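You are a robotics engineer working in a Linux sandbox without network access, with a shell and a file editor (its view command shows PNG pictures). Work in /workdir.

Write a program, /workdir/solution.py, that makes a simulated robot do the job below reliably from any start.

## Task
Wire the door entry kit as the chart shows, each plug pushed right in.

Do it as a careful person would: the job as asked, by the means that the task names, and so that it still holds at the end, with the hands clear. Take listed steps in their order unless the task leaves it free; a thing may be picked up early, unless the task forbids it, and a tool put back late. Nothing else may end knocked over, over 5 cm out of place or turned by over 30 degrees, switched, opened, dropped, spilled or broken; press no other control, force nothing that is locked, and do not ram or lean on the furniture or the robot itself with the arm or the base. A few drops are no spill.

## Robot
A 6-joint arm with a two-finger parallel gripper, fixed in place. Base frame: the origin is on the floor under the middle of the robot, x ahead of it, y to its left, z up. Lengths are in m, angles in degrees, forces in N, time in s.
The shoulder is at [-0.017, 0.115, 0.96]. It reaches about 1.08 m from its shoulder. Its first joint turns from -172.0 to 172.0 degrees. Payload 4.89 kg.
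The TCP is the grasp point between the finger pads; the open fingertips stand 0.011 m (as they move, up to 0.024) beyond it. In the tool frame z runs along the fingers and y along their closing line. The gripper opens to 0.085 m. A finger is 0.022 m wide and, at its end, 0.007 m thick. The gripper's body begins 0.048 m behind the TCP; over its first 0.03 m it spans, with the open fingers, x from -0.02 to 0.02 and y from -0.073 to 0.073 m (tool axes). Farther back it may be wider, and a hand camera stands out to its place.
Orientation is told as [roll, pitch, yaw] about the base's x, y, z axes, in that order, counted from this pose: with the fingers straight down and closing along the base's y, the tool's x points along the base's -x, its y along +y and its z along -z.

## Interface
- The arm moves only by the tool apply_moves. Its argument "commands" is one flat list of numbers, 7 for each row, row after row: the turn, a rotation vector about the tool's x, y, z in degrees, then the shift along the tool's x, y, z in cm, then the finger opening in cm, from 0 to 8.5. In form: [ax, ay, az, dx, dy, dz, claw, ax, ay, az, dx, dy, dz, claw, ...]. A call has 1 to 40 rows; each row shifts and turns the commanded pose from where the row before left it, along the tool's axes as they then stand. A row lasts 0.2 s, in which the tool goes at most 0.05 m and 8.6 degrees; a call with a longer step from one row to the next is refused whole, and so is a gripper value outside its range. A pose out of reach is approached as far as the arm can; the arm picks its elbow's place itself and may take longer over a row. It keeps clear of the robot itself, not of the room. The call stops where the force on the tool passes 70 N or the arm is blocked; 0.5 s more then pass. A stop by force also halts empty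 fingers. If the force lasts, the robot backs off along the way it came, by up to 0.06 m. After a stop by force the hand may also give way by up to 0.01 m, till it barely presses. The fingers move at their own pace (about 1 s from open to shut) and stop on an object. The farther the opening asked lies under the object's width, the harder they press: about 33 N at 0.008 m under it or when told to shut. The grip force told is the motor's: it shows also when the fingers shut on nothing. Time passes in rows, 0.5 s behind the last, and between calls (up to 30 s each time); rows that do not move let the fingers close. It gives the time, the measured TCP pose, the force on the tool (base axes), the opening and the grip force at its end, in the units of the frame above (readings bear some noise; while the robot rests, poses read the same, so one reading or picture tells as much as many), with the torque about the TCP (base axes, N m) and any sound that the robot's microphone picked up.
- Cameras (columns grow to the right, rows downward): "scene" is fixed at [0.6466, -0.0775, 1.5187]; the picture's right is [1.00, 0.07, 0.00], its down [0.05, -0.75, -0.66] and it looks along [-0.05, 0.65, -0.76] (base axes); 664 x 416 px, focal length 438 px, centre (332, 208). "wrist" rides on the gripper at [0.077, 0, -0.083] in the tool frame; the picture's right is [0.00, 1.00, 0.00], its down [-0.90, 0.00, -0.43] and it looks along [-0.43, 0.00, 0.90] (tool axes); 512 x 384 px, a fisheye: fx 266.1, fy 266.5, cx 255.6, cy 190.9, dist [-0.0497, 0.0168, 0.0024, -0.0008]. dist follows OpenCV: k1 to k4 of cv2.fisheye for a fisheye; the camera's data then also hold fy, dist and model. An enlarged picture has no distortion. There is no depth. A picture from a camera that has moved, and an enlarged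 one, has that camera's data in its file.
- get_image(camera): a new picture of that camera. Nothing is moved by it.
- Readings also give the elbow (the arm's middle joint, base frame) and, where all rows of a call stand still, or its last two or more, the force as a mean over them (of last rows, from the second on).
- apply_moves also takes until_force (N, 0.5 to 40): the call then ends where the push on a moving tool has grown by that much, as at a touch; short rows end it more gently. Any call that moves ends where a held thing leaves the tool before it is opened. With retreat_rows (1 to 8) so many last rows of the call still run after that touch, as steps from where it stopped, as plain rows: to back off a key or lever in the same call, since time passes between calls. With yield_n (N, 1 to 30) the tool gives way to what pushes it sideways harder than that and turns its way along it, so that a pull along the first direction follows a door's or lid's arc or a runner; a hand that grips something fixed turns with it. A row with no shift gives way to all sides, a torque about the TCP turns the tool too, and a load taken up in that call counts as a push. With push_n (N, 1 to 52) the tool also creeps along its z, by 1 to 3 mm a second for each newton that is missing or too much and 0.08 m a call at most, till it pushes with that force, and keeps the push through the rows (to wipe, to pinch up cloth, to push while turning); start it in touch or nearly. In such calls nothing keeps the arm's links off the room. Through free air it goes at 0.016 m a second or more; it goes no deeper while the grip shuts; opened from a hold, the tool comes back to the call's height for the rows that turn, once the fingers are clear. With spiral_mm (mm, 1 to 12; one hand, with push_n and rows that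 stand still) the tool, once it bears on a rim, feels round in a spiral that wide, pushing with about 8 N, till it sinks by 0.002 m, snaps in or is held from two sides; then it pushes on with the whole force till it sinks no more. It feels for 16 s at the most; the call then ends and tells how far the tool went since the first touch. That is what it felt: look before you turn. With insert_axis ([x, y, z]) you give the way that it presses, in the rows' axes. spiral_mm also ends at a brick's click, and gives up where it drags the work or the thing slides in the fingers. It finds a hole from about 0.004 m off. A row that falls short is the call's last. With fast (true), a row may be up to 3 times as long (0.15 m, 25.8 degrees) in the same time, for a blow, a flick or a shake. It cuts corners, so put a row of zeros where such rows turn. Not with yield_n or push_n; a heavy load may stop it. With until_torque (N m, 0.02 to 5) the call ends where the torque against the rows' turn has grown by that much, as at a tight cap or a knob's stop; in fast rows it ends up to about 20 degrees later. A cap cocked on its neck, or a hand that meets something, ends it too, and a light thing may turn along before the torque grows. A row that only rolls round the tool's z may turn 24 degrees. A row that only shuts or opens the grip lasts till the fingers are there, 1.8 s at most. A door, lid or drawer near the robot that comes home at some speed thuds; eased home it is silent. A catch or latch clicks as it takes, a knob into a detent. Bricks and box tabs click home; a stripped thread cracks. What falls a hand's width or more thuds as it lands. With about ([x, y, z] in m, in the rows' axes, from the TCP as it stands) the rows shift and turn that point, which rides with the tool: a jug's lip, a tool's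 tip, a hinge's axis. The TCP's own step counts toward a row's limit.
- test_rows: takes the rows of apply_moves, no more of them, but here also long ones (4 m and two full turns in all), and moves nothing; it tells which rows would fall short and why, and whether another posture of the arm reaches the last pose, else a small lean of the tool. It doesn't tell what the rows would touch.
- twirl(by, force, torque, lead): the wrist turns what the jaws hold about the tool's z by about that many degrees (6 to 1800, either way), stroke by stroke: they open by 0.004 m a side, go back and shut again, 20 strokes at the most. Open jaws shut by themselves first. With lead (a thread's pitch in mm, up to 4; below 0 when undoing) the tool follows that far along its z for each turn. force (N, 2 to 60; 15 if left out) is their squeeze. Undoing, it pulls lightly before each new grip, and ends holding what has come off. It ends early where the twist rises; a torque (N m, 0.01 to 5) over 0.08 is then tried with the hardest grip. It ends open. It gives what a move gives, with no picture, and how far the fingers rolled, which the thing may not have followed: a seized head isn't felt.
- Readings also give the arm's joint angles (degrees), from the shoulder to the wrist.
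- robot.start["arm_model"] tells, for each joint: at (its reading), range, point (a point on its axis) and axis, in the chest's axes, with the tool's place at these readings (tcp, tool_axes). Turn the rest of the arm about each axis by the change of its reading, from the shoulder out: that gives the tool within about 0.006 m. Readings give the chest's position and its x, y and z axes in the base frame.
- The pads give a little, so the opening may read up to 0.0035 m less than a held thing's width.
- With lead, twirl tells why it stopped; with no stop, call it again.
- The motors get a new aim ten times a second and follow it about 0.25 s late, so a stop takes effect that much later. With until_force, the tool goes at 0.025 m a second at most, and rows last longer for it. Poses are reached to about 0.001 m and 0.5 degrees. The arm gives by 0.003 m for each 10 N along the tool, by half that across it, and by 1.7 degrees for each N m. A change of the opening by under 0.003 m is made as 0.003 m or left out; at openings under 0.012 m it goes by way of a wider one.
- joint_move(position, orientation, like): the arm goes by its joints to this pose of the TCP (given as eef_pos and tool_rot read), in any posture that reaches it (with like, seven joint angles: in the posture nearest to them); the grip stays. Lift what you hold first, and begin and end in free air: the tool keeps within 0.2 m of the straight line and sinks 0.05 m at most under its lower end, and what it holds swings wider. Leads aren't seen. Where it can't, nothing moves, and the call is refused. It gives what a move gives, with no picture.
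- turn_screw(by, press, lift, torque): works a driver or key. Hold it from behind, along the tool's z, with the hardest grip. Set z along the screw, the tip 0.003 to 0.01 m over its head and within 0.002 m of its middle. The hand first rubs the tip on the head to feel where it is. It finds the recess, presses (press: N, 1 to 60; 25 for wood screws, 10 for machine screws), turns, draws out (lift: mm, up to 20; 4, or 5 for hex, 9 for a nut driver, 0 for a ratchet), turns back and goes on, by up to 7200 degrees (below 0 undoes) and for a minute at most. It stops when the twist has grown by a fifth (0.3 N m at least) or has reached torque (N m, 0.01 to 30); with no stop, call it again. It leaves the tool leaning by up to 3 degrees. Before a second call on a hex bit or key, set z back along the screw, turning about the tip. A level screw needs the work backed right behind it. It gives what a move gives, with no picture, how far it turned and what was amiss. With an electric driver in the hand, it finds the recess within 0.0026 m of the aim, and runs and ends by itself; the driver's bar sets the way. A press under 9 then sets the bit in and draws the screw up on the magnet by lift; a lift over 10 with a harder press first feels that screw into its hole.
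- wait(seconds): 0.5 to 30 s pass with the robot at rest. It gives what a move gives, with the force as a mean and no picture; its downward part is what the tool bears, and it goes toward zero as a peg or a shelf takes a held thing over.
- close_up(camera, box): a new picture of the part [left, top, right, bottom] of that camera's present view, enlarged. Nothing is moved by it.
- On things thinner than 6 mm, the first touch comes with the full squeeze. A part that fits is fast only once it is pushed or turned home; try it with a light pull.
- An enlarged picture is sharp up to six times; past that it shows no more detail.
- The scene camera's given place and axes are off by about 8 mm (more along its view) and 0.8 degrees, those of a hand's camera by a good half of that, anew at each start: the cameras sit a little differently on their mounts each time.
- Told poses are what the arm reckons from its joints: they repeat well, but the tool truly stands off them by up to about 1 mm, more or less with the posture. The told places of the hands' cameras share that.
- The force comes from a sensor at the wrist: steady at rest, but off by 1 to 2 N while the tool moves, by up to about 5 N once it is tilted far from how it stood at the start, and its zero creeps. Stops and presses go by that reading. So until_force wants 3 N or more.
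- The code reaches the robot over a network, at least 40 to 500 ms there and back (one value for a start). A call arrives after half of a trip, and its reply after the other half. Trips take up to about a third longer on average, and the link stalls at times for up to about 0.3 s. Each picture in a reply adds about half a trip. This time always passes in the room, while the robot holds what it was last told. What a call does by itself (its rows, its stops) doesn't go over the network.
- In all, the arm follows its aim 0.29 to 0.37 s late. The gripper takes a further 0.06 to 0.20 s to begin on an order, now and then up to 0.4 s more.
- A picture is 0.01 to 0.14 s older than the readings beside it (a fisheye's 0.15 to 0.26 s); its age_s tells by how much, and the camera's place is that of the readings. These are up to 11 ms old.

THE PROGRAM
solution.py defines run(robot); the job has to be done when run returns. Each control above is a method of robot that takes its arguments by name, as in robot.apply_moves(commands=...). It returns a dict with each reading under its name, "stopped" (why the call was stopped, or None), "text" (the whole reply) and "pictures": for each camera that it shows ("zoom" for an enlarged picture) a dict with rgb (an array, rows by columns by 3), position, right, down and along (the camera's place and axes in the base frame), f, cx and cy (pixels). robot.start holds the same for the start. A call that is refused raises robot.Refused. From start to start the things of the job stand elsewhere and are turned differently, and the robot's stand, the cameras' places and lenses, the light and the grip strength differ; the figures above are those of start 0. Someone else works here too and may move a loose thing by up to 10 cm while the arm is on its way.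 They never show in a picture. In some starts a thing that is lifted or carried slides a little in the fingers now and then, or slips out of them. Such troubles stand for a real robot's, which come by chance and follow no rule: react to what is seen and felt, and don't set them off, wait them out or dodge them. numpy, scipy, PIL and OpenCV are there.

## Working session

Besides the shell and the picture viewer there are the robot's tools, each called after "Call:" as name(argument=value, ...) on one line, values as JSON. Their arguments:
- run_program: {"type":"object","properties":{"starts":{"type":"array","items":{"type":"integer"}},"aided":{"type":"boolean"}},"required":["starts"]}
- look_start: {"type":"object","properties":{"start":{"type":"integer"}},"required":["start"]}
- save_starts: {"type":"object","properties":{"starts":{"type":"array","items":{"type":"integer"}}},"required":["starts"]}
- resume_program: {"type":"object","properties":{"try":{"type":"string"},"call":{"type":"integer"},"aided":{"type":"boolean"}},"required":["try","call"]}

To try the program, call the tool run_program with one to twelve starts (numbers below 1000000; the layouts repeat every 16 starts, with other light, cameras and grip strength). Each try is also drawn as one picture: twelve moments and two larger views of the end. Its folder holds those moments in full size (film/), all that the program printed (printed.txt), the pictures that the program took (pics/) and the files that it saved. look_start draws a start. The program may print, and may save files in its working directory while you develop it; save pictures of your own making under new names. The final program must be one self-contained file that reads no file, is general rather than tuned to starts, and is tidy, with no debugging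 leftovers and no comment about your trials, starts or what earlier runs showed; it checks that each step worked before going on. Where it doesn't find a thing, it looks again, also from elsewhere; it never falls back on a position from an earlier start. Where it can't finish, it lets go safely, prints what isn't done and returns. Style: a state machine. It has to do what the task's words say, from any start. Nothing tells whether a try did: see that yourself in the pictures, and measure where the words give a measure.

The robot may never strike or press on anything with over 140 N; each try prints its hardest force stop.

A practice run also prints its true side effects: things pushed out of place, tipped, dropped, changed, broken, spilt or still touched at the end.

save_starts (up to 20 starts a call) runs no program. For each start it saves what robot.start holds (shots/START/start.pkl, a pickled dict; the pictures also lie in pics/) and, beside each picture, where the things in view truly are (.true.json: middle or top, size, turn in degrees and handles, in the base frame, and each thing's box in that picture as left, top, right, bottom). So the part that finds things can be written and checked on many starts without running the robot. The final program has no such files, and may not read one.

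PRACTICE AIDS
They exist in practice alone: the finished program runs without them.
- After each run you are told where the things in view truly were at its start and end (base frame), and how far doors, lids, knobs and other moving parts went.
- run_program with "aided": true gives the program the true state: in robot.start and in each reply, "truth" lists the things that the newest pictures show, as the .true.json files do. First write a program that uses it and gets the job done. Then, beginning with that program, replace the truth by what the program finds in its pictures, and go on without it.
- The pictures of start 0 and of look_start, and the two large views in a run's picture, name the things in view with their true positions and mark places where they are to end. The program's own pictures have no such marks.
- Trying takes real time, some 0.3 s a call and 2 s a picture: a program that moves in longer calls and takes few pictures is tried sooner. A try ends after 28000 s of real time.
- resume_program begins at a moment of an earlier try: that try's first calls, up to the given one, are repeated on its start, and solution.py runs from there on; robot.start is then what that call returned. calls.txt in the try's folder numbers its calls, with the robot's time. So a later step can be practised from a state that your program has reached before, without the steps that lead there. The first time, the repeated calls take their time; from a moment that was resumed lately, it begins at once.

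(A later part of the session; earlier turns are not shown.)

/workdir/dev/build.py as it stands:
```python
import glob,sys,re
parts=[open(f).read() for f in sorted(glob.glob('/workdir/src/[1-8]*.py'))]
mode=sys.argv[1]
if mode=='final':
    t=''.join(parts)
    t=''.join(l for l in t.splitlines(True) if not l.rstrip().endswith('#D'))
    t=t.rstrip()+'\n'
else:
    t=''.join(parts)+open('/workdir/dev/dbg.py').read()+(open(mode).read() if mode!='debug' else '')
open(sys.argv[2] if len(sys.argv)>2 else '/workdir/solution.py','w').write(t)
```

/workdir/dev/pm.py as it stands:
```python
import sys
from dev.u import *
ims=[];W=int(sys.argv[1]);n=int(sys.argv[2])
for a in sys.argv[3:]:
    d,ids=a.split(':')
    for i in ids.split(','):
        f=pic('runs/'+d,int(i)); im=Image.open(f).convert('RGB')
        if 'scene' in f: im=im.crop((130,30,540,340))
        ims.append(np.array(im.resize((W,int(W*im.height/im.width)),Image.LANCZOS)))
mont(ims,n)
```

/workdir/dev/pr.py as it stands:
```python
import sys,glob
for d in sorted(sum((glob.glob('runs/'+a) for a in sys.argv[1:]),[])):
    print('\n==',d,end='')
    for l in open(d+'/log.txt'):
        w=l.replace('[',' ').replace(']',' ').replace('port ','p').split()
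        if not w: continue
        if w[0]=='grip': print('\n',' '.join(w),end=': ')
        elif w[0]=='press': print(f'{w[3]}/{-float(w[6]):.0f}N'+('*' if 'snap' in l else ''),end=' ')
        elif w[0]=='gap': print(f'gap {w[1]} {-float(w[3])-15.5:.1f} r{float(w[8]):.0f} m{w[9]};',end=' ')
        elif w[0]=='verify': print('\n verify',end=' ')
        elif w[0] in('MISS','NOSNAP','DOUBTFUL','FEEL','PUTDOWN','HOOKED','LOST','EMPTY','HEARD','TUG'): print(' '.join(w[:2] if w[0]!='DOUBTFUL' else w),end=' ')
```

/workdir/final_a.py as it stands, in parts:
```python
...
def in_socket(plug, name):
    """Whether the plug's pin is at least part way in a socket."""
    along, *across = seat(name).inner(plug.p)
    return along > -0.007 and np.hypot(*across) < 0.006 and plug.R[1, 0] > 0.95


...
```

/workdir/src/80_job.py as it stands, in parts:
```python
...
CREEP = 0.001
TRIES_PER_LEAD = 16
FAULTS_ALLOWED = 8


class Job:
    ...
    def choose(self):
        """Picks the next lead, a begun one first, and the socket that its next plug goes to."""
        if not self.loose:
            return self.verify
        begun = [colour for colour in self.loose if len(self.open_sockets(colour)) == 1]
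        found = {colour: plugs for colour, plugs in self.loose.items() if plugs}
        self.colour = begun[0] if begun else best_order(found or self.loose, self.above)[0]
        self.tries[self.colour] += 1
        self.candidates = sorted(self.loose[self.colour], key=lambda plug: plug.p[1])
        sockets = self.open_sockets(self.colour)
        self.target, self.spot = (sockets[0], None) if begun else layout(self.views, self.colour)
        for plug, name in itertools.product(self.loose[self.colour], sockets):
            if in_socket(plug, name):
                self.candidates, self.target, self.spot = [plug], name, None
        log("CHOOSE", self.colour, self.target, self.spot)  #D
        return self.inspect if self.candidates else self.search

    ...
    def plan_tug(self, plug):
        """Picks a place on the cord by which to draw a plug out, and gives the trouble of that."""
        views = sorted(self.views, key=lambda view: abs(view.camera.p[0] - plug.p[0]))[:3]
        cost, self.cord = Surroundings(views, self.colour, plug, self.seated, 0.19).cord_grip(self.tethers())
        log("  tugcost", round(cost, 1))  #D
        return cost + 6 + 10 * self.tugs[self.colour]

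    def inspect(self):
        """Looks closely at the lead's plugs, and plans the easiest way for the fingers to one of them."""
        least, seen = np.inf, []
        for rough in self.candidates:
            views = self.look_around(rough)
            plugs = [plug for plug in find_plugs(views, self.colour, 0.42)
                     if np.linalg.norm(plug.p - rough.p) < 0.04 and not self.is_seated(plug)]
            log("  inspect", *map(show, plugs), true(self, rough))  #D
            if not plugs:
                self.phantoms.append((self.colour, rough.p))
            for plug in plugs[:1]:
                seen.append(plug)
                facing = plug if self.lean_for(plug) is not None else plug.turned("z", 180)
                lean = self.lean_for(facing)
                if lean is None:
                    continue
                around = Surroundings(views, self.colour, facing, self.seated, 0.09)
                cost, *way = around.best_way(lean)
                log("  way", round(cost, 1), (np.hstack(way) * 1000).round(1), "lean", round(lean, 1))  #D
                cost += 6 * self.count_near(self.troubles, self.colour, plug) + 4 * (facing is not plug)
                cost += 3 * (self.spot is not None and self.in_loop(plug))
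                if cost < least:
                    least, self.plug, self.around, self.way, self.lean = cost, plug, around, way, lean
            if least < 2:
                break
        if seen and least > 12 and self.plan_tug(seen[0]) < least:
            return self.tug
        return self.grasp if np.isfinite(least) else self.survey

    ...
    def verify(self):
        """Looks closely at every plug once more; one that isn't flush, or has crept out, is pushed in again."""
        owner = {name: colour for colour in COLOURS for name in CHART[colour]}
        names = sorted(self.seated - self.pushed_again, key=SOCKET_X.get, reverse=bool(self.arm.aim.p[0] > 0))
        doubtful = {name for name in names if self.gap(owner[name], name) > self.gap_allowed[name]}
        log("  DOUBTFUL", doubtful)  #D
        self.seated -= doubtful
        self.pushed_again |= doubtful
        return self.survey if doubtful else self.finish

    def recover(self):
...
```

```bash
cd /workdir && cp final_a.py solution.py; ls runs | tail -3; python3 dev/pr.py '034_*' | awk '/verify/{v=1} /^==/{v=0; print} v' | cut -c1-420
```

```text
034_start42
034_start44
034_start6
== runs/034_start42
 verify gap POWER -0.6 r0 m1.0; gap READER 0.8 r-0 m0.99; gap KEYPAD -0.6 r0 m1.0; gap p1 2.2 r-0 m1.0; gap p2 -0.5 r-0 m0.97; gap p3 1.8 r0 m1.0; gap p4 0.1 r-0 m1.0; gap p5 0.8 r-0 m0.97; gap p6 -0.1 r0 m1.0; gap EXIT 0.5 r0 m1.0; gap STRIKE -0.8 r0 m0.97; gap SOUNDER 1.6 r-0 m1.0; DOUBTFUL {'SOUNDER', 'p3', 'p6', 'STRIKE', 'POWER', 'KEYPAD', 'p2', 'p4', 'p1'} 
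 grip 0.0139 42.9 -3: -2.2/11N -0.4/14N -0.1/24N 0./36N 0.4/43N 1.9/48N 4.8/48N 4./5N NOSNAP gap p3 0.2 r0 m1.0; 
 grip 0.0139 42.8 -2: -0.8/8N -0.7/16N -0.6/26N -0.3/37N 0.3/42N 1.7/48N 0.7/6N NOSNAP gap p2 -0.3 r-1 m0.99; 
 grip 0.0139 42.4 -3: 0.1/3N 0.2/14N 0.3/24N 0.5/34N 1.3/41N 1.9/47N 4.3/49N 3.5/4N NOSNAP gap STRIKE -0.3 r-0 m0.99; 
 grip 0.0139 42.5 -1: -0.9/8N -0.8/17N -0.6/27N -0.4/38N 0.3/44N 2.3/48N 4.7/49N 3.9/4N NOSNAP gap POWER -0.1 r-0 m1.0; 
 grip 0.0139 42.4 -1: -2./11N 0.2/14N 0.3/26N 0.5/35N 1.4/42N 2./48N 1.1/5N NOSNAP gap p1 -0.1 r-0 m0.98; 
 grip 0.0139 42.1 0: -0.4/7N -0.3/17N -0.2/27N 0.2/38N 0.8/44N 1.8/49N 0.9/8N NOSNAP gap p4 -0.2 r0 m1.0; 
 grip 0.0139 43.0 -2: -0.7/5N -0.4/13N -0.3/24N -0.1/36N 0.3/43N 1.5/49N 0.7/6N NOSNAP gap KEYPAD -0.3 r-0 m1.0; 
 grip 0.0139 42.9 -1: -2.3/12N -0.5/16N -0.4/26N -0.1/38N 0.8/44N 1.4/48N 4.8/48N 3.9/6N NOSNAP gap SOUNDER 0.8 r0 m1.0; 
 grip 0.0139 43.0 0: -0.9/8N -0.8/18N -0.7/26N -0.3/36N 0.2/44N 2.1/49N 0.9/7N NOSNAP gap p6 0.7 r0 m1.0; 
 verify gap READER 1.1 r-1 m1.0; gap p5 1.1 r-1 m1.0; gap EXIT 1.0 r0 m1.0; DOUBTFUL {'p5', 'EXIT', 'READER'} 
 grip 0.0139 42.7 0: -1./10N 0.3/14N 0.3/26N 0.5/35N 1./44N 2.4/48N 5.1/49N 4.4/7N NOSNAP gap READER -0.7 r-0 m0.97; 
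 grip 0.0139 43.2 -1: -2.3/11N -1./17N -0.8/29N -0.6/37N 0.9/42N 2.3/48N 4.6/48N 4./5N NOSNAP gap EXIT -0.3 r-0 m0.98; 
 grip 0.0139 42.2 -3: -1.7/10N -0.2/14N -0.1/24N 0./34N 1.9/40N 2.4/47N 4./50N 3.4/4N NOSNAP gap p5 -0.2 r-1 m0.97; 
 verify DOUBTFUL set() 
== runs/034_start44
 verify gap POWER -0.6 r0 m0.99; gap READER 1.6 r0 m1.0; gap KEYPAD -0.9 r-0 m1.0; gap p1 1.5 r0 m0.89; gap p2 1.1 r0 m0.99; gap p3 1.9 r0 m1.0; gap p4 -0.7 r-0 m1.0; gap p5 0.6 r0 m1.0; gap p6 -0.5 r0 m1.0; gap EXIT 0.9 r1 m1.0; gap STRIKE -1.0 r1 m0.98; gap SOUNDER 0.7 r0 m1.0; DOUBTFUL {'p1', 'KEYPAD', 'p4', 'READER', 'p3', 'p2', 'p6', 'STRIKE', 'POWER'} 
 grip 0.0139 29.9 -2: -3.1/12N -2.7/23N -2.3/32N -1.7/38N 1.1/40N 6.1/35N 5.4/6N NOSNAP gap p2 0.7 r0 m0.98; 
 grip 0.0139 29.5 0: 0.1/3N 0.3/12N 0.4/24N 0.8/32N 1.3/38N 5.4/34N 4.5/6N NOSNAP gap STRIKE -0.7 r-0 m0.99; 
 grip 0.0139 30.4 -4: -0.9/6N -0.8/17N -0.4/27N 0.2/33N 1.3/39N 4./39N 3.2/5N NOSNAP gap p6 -0.5 r-0 m1.0; 
 grip 0.0139 29.6 -4: -2.1/9N 0./15N 0.6/23N 0.9/32N 1.5/38N 4./40N 3.1/6N NOSNAP gap READER -0.7 r-0 m1.0; 
 grip 0.0139 29.6 -5: -3.3/13N -1.5/18N -1.4/27N -0.4/35N 1.3/39N 3.7/39N 3.1/5N NOSNAP gap p3 0.3 r-0 m1.0; 
 grip 0.0139 30.3 -5: -1./10N -0.8/16N -0.5/28N 0.1/37N 1.5/40N 6.8/34N 6./7N NOSNAP gap p4 -1.0 r-1 m1.0; 
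 grip 0.0139 30.1 -4: -0.7/8N -0.5/18N 0./27N 0.4/33N 1.7/40N 4.6/40N 3.8/6N NOSNAP gap KEYPAD -0.4 r-1 m1.0; TUG -236.4 HOOKED 
 verify gap SOUNDER 1.0 r0 m1.0; gap EXIT 1.1 r0 m1.0; gap p5 0.8 r-1 m1.0; DOUBTFUL {'EXIT'} 
 grip 0.0139 30.3 -2: -2./8N -0.2/13N -0.1/23N 0.6/33N 1.3/38N 3.8/40N 2.9/6N NOSNAP gap EXIT -0.4 r-0 m1.0; 
 verify gap p5 0.8 r-0 m0.99; gap SOUNDER 0.6 r0 m1.0; DOUBTFUL set() 
== runs/034_start6
 verify gap SOUNDER 1.6 r1 m1.0; gap STRIKE -0.7 r-0 m0.99; gap EXIT 0.5 r-1 m1.0; gap p6 0.1 r0 m1.0; gap p5 1.5 r-0 m1.0; gap p4 -0.3 r0 m0.98; gap p3 1.0 r-0 m1.0; gap p2 -0.8 r-0 m0.99; gap p1 1.2 r0 m1.0; gap KEYPAD -1.2 r-0 m1.0; gap READER 1.1 r-1 m1.0; gap POWER -1.0 r0 m1.0; DOUBTFUL {'SOUNDER', 'p5', 'p4', 'p2', 'p1', 'READER', 'STRIKE', 'p6', 'KEYPAD', 'POWER'} 
 grip 0.0139 30.6 -2: -1.8/7N -0.9/15N 0.9/18N 1.1/27N 1.9/35N 4.7/35N 4./3N NOSNAP gap READER -1.4 r-0 m0.99; 
 grip 0.0139 30.8 0: -0.5/7N -0.4/16N -0.3/25N -0./31N 1.9/35N 4.8/35N 4.3/5N NOSNAP gap p2 -0.5 r0 m0.99; 
 grip 0.0139 30.8 1: -0.1/3N -0./14N 0.1/23N 0.7/31N 1.7/34N 5.7/30N 5.2/3N NOSNAP gap POWER -0.7 r-0 m0.99; 
 grip 0.0139 31.2 0: -1.5/8N 0.6/10N 0.8/21N 1.1/27N 2./34N 6.2/31N 5.6/2N NOSNAP gap p1 -0.7 r-0 m0.99; 
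 grip 0.0139 30.7 -2: 0.4/6N 0.5/14N 0.7/24N 1.2/33N 3.1/35N 2.4/6N NOSNAP gap STRIKE -0.4 r-1 m0.99; 
 grip 0.0139 31.1 0: -1.5/11N 0.3/16N 0.7/24N 1.5/32N 3.2/35N 2.6/7N NOSNAP gap p5 -0.5 r-1 m0.97; 
 grip 0.0139 31.3 -2: -2.8/10N -1.1/16N -0.7/25N 0.4/31N 1.8/36N 4.4/35N 4./3N NOSNAP gap SOUNDER 0.4 r1 m1.0; 
 grip 0.0139 30.4 1: -1.1/10N -1./20N -0.6/27N 0.1/34N 2.7/35N 6.2/35N 5.6/4N NOSNAP gap p6 0.0 r0 m1.0; 
 grip 0.0139 30.6 -3: 0.3/3N 0.4/14N 0.8/24N 1.1/30N 3.3/35N 2.5/6N NOSNAP gap p4 -0.2 r1 m1.0; 
 grip 0.0139 30.9 1: -0.1/3N 0./13N 0.3/23N 1./31N 2.2/36N 5.1/36N 4.4/6N NOSNAP gap KEYPAD -0.8 r0 m1.0; 
 verify gap EXIT 0.6 r-0 m1.0; gap p3 1.2 r-0 m1.0; DOUBTFUL {'p3'} 
 grip 0.0139 30.9 -2: -0.3/6N 0.8/15N 1.1/20N 1.3/32N 3./34N 2.4/7N NOSNAP gap p3 0.2 r1 m1.0; 
 verify gap EXIT 0.4 r-1 m1.0; DOUBTFUL set() 
```

```bash
cd /workdir; cmp solution.py final_a.py; awk '/^verify/{v=1} v' runs/034_start44/log.txt | awk '/CHOOSE red/{p=1} /CHOOSE [^r]/{p=0} p' | grep -v "^order\|^choose\|^survey" | cut -c1-140 | head -70
```

```text
CHOOSE red port 1 None
inspect call 797 pic 244 t 1317 real 1218
  inspect [-89.7 -17.6 34.0 | 89.7 -2.8 -0.9 s0.86] T[-1.9, 1.3, -0.4] 91
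  way 8.3 [-12.   34.   -2.   23.   28.3] lean 2.8
grasp call 803 pic 247 t 1324 real 1224
STOP row 20: the force on the tool changed by as much  of 20 [-0.2 -2.9 -1.1] [-1.2 -5.7 -0.1]
back_off call 806 pic 247 t 1332 real 1234
   red [-299.5 -16.0 33.2 | 86.9 -0.5 -12.1 s0.89] [-90.2 -19.0 34.3 | 88.1 -6.6 -0.5 s0.82]
   green [19.0 -16.3 34.4 | 90.9 -5.5 4.0 s0.78]
CHOOSE red port 1 None
inspect call 910 pic 287 t 1461 real 1328
  inspect [-90.2 -17.8 33.9 | 89.5 -4.3 -0.0 s0.94] T[-1.0, 0.8, -2.6] 93
  way 13.3 [-58.    0.   -2.   23.   32.1] lean 4.3
  tugcost 8.2
tug call 916 pic 290 t 1469 real 1334
  TUG [-236.4 -92.0 0.0 | 48.0 0.0 0.0] 0.0027
STOP row 11: the force on the tool changed by as much  of 14 [19.6 23.9 -3.2] [-0.7  3.   0. ]
back_off call 921 pic 290 t 1484 real 1355
STOP row 8: the force on the tool changed by as much a of 23 [   1.    -0.3 -159.1] [-0.5  3.5 -1.3]
  HOOKED
   red [-298.7 -15.8 34.6 | 89.2 4.5 -3.9 s0.83] [-90.4 -19.5 35.3 | 87.6 -7.2 0.3 s0.80]
CHOOSE red port 1 None
inspect call 937 pic 297 t 1511 real 1381
  inspect [-90.5 -17.9 34.5 | 89.7 -4.4 0.2 s0.92] T[-0.8, 1.1, -2.9] 93
  way 15.3 [-66.    0.   -7.   19.   32.7] lean 4.4
  tugcost inf
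grasp call 943 pic 300 t 1519 real 1387
STOP row 14: the force on the tool changed by as much  of 18 [ -0.4 -22.8  -0.6] [-0.4 -2.7  1.5]
back_off call 947 pic 300 t 1528 real 1396
   red [-298.2 -15.9 34.1 | 88.6 2.9 -11.0 s0.88] [-89.5 -17.1 33.7 | 90.2 5.9 -11.6 s0.76]
CHOOSE red port 1 None
inspect call 959 pic 305 t 1549 real 1415
  inspect [-90.2 -17.4 33.4 | 89.2 -3.5 -0.4 s0.95] T[-1.7, -1.3, -1.3] 93
  way 15.3 [-66.    0.   -2.   19.   31.6] lean 3.5
  tugcost inf
grasp call 965 pic 308 t 1556 real 1422
STOP row 14: the force on the tool changed by as much  of 19 [ -0.2 -27.8  -0. ] [-0.8 -2.   1.2]
back_off call 969 pic 308 t 1566 real 1429
   red [-298.6 -17.1 34.8 | 90.3 1.4 0.1 s0.85] [-89.7 -18.6 35.7 | 89.8 4.0 6.0 s0.81]
CHOOSE red port 1 None
inspect call 981 pic 313 t 1588 real 1448
  inspect [-90.1 -17.5 34.9 | 89.3 -3.4 2.3 s0.92] T[-0.8, 0.9, -2.3] 91
  way 15.6 [-66.    0.   -2.   19.   33.1] lean 3.4
  tugcost inf
grasp call 987 pic 316 t 1596 real 1454
STOP row 14: the force on the tool changed by as much  of 19 [ -1.1 -27.   -0.7] [-0.8 -3.4  1. ]
back_off call 990 pic 316 t 1603 real 1461
   red [-298.3 -17.4 35.0 | 89.7 1.1 -8.2 s0.86] [-89.8 -17.5 35.3 | 89.6 2.5 -12.9 s0.72]
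CHOOSE red port 1 None
inspect call 1002 pic 321 t 1624 real 1479
  inspect [-90.9 -17.0 34.6 | 88.3 -2.5 3.7 s0.95] T[-1.4, 0.5, -1.8] 91
  way 17.3 [-42.    0.   -2.   23.   32.8] lean 2.5
  tugcost inf
grasp call 1008 pic 324 t 1631 real 1485
STOP row 11: the force on the tool changed by as much  of 16 [ -2.2 -25.7   0.4] [-1.3 -2.5  1.5]
back_off call 1011 pic 324 t 1638 real 1493
   red [-299.0 -16.4 33.5 | 92.2 4.1 -3.1 s0.87] [-89.5 -17.0 33.9 | 90.3 2.3 -3.3 s0.85]
CHOOSE red port 1 None
inspect call 1023 pic 329 t 1659 real 1508
  inspect [-90.4 -16.8 33.9 | 89.9 -6.2 3.9 s0.92] T[-1.7, 0.1, -1.5] 93
  way 13.1 [-66.    0.   -2.   19.   32.1] lean 6.2
  tugcost inf
grasp call 1029 pic 332 t 1666 real 1515
STOP row 14: the force on the tool changed by as much  of 19 [ -0.6 -27.2   0.3] [-1.1 -3.   0.5]
back_off call 1032 pic 332 t 1674 real 1521
   red [-298.6 -16.8 34.6 | 91.0 0.8 -4.8 s0.88] [-90.1 -17.0 33.9 | 88.8 -0.2 -0.1 s0.78]
CHOOSE red port 1 None
inspect call 1044 pic 337 t 1695 real 1537
  inspect [-90.9 -16.6 34.3 | 88.6 -2.7 2.0 s0.91] T[-1.1, 0.0, -1.5] 93
  way 11.6 [-42.    0.   -2.   23.   32.5] lean 2.7
```

```bash
cd /workdir && python3 dev/pm.py 400 3 034_start44:247,290,308 
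```

```text
(no output)
```

View /tmp/m.png

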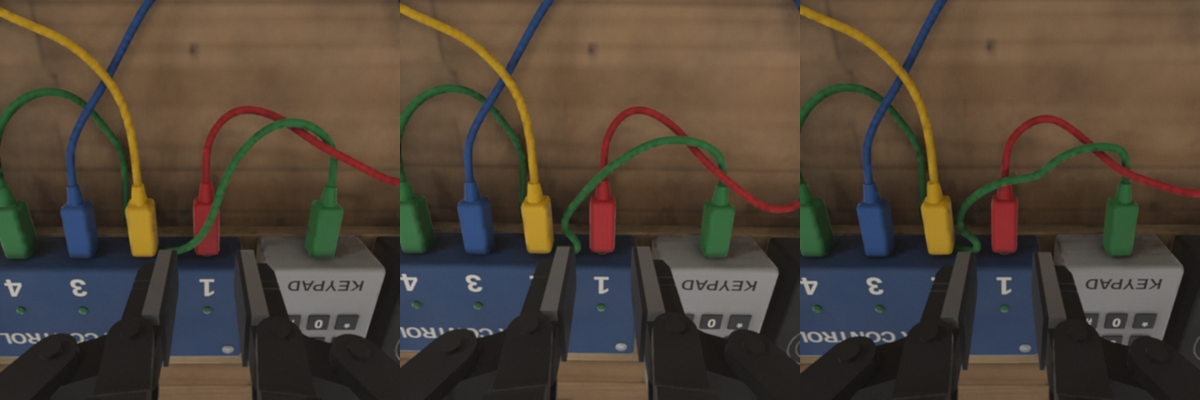

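```bash
cd /workdir && awk '/CHOOSE yellow/{p=1} /^verify/{exit} p' runs/034_start44/log.txt | grep -v "^order\|^choose" | cut -c1-140 | head -75
```

```text
CHOOSE yellow port 2 [ 0.18  -0.178  0.   ]
inspect call 477 pic 133 t 874 real 853
  inspect [277.7 -139.6 6.3 | 77.8 -1.3 -3.0 s0.99] T[0.2, 0.3, 0.4] 90
  way 2.5 [-7.   0.  -7.  19.   0.6] lean 1.3
  inspect [191.7 -122.8 7.0 | 79.2 -2.9 -5.4 s0.97] T[0.3, 0.5, 0.6] 90
  way 1.0 [-7.   0.  -7.  23.   1.3] lean 2.9
grasp call 489 pic 139 t 887 real 861
  between [278.1 -139.4 6.3 | 78.2 -1.4 -1.4] 1.0
  grip 0.0139 29.7 -1
lift call 495 pic 140 t 897 real 866
hoist call 496 pic 140 t 901 real 870
lay_out call 500 pic 141 t 923 real 897
carry call 502 pic 141 t 935 real 912
align call 503 pic 141 t 943 real 927
  hold [-53.8 -35.2 34.3 | 89.8 0.3 0.2] [ 0.4  1.3 -0.2] T[-0.6, -1.5, 0.1] 91
  socket [-0.   0.   0.8]
enter call 506 pic 142 t 946 real 931
  press -0.003 [ 0.2 -5.4 -1. ] [ 1.2 -5.8 -1.9] None
push call 508 pic 142 t 950 real 937
  press 0.001 [ 0.3 -3.2 -0.8] [  1.3 -13.2   0.5] None
  press 0.004 [ 0.2 -1.4 -0.7] [ -0.3 -18.6   2.1] None
  press 0.007 [ 0.3  0.2 -0.6] [  0.2 -22.5   2.3] None
  press 0.01 [ 0.3  0.4 -0.4] [  0.9 -32.5   4.3] None
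  press 0.013 [ 0.4  1.4 -0.4] [  0.2 -40.    5.2] snap
  press 0.016 [ 0.3  4.1 -0.9] [  0.4 -39.6   5. ] None
  press 0.0049 [ 0.2  3.  -1.6] [ 0.4 -6.2 -2.9] None
release call 515 pic 142 t 961 real 952
  gap port 2 [-54.1 -16.6 33.8 | 91.6 -0.0 0.1] 0.99 T[-0.3, -1.8, 0.6] 86
  SEATED yellow port 2
survey call 519 pic 143 t 966 real 957
   yellow [177.2 -208.9 4.7 | -64.0 2.3 -5.5 s0.90]
CHOOSE yellow EXIT None
inspect call 529 pic 148 t 977 real 965
  inspect [177.9 -208.8 6.2 | -63.4 1.1 2.0 s0.99] T[-0.1, -0.7, 1.7] 90
  way 2.6 [-18.    0.   -2.   23.    0.5] lean 0.0
grasp call 535 pic 151 t 984 real 970
  between [178.9 -210.3 6.2 | -63.5 1.1 1.4] 0.91
  grip 0.0139 29.6 1
lift call 541 pic 152 t 997 real 976
carry call 542 pic 152 t 1001 real 983
align call 543 pic 152 t 1012 real 1002
  hold [157.4 -36.0 33.3 | 90.3 0.2 -0.3] [0.1 1.3 0.4] T[-0.4, -1.1, 0.1] 91
  socket [-0.4  0.   0.9]
enter call 545 pic 153 t 1013 real 1003
  press -0.003 [-0.  -4.4 -1.7] [-1.8 -4.2 -0.7] None
push call 547 pic 153 t 1017 real 1007
  press 0.001 [-0.  -1.5 -1.6] [-1.6 -8.5 -0.4] None
  press 0.004 [ 0.   1.3 -1.9] [-1.5 -8.3 -0.3] snap
  press 0.007 [-0.   2.1 -1.6] [ -1.3 -17.2  -0.3] None
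  press 0.0029 [-0.   1.9 -1.7] [-1.6 -4.1 -0.8] None
  press 0.0001 [-0.1  1.9 -1.9] [-0.1  6.6 -5.2] None
  press -0.0009 [ 0.   1.3 -1.9] [-0.3  8.  -5.1] None
  press -0.0019 [ 0.   0.6 -1.9] [-0.4  8.2 -4.9] None
  press -0.0029 [-0.2 -0.4 -2. ] [-0.4  8.2 -4.7] None
  press -0.0004 [-0.2 -0.4 -1.8] [-0.1  1.3 -4.6] None
release call 556 pic 153 t 1030 real 1017
  gap EXIT [157.6 -16.8 33.8 | 89.8 -0.0 0.4] 1.0 T[0.1, -1.3, -0.4] 90
  SEATED yellow EXIT
survey call 560 pic 154 t 1035 real 1020
```

```bash
cd /workdir && python3 - <<'E'
from dev.ed import sub
f='src/80_job.py'
sub(f,"""        for plug, name in itertools.product(self.loose[self.colour], sockets):
            if in_socket(plug, name):
                self.candidates, self.target, self.spot = [plug], name, None
""","""        part_in = [(plug, name) for name in sockets for plug in self.candidates if in_socket(plug, name)]
        if part_in:
            plug, self.target = part_in[self.tries[self.colour] % len(part_in)]
            self.candidates, self.spot = [plug], None
""")
sub(f,"        if seen and least > 12 and self.plan_tug(seen[0]) < least:","        if seen and least > 12 and not in_socket(seen[0], self.target) and self.plan_tug(seen[0]) < least:")
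sub(f,"TRIES_PER_LEAD = 16\n","TRIES_PER_LEAD = 16\nTRIES_AFTER_CHECK = 4\n")
sub(f,"        self.pushed_again |= doubtful\n","        self.pushed_again |= doubtful\n        self.tries.update({owner[name]: TRIES_PER_LEAD - TRIES_AFTER_CHECK for name in doubtful})\n")
E
python3 dev/build.py debug && python3 -m py_compile solution.py && rm -rf src_v7 && cp -r src src_v7 && python3 dev/build.py final /tmp/final_b.py && diff final_a.py /tmp/final_b.py; awk 'length>120' /tmp/final_b.py
```

```text
927c927
<     roll = np.degrees(np.arcsin(min(1.0, width / (2 * np.hypot(*BODY_HALF[1:]))))) - 45
---
>     roll = np.degrees(np.arcsin(min(0.999, width / (2 * np.hypot(*BODY_HALF[1:]))))) - 45
983a984,985
> FLUSH = 0.003
> CREEP = 0.001
984a987
> TRIES_AFTER_CHECK = 4
1002a1006
>         self.gap_allowed = dict.fromkeys(SOCKET_X, FLUSH)
1053,1054c1057,1058
<         fits = [fit_plug([view], COLOURS.index(colour), seat(name).shifted([0, -out, 0]),
<                          [0.006, 0.001, 0.0001, 3, 0.3, 15]) for out in (0.0, 0.005)]
---
>         fits = [fit_plug([view], COLOURS.index(colour), seat(name).shifted([0, -out, 0]).turned("x", roll),
>                          [0.006, 0.001, 0.0001, 3, 0.3, 15]) for roll in (0, 30, -30) for out in (0.0, 0.005)]
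1098a1103,1106
>     def seat_as_held(self):
>         """The target's seat, rolled round the pin as the plug is in the fingers, so that the hand stays upright."""
>         return seat(self.target).turned("x", roll_in_hand(self.hold))
> 
1217,1219c1225,1228
<         for plug, name in itertools.product(self.loose[self.colour], sockets):
<             if in_socket(plug, name):
<                 self.candidates, self.target, self.spot = [plug], name, None
---
>         part_in = [(plug, name) for name in sockets for plug in self.candidates if in_socket(plug, name)]
>         if part_in:
>             plug, self.target = part_in[self.tries[self.colour] % len(part_in)]
>             self.candidates, self.spot = [plug], None
1262c1271
<         if seen and least > 12 and self.plan_tug(seen[0]) < least:
---
>         if seen and least > 12 and not in_socket(seen[0], self.target) and self.plan_tug(seen[0]) < least:
1362c1371
<         here, goal = arm.aim @ self.hold, seat(self.target)
---
>         here, goal = arm.aim @ self.hold, self.seat_as_held()
1387c1396,1398
<         self.seat, self.hold = seat(self.target), squared_up(self.hold, arm.width)
---
>         by_edges = abs(roll_in_hand(self.hold)) > 1
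>         self.hold = squared_up(self.hold, arm.width)
>         self.seat = self.seat_as_held()
1399c1410
<         return self.feel if slid or self.misses[self.target] % 2 else self.enter
---
>         return self.feel if slid or by_edges or self.misses[self.target] % 2 else self.enter
1436c1447
<         """Pushes harder and harder until the plug snaps home, then eases off."""
---
>         """Pushes harder and harder until the plug snaps in, once more to bring it right home, and eases off."""
1441,1442c1452,1453
<             snapped |= "snap" in str(arm.reply.get("heard"))
<             if snapped or force > PUSH_FORCE or short < -0.003 or arm.reply["stopped"]:
---
>             home, snapped = snapped, snapped or "snap" in str(arm.reply.get("heard"))
>             if home or force > PUSH_FORCE or short < -0.003 or arm.reply["stopped"]:
1447c1458
<             if slide is None or short - slide[0] > 0.007:
---
>             if slide is None or short - slide[0] > (0.007 if in_socket(self.plug, self.target) else 0.002):
1457c1468,1469
<         if self.snapped or self.pushed_hard and self.gap(self.colour, self.target) < 0.003:
---
>         gap = self.gap(self.colour, self.target)
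>         if self.snapped or self.pushed_hard and gap < FLUSH:
1458a1471
>             self.gap_allowed[self.target] = np.clip(gap + CREEP, CREEP, FLUSH)
1503c1516
<         """Looks closely at every plug once more; one that isn't flush is done again."""
---
>         """Looks closely at every plug once more; one that isn't flush, or has crept out, is pushed in again."""
1506c1519
<         doubtful = {name for name in names if self.gap(owner[name], name) > 0.003}
---
>         doubtful = {name for name in names if self.gap(owner[name], name) > self.gap_allowed[name]}
1508a1522
>         self.tries.update({owner[name]: TRIES_PER_LEAD - TRIES_AFTER_CHECK for name in doubtful})
```

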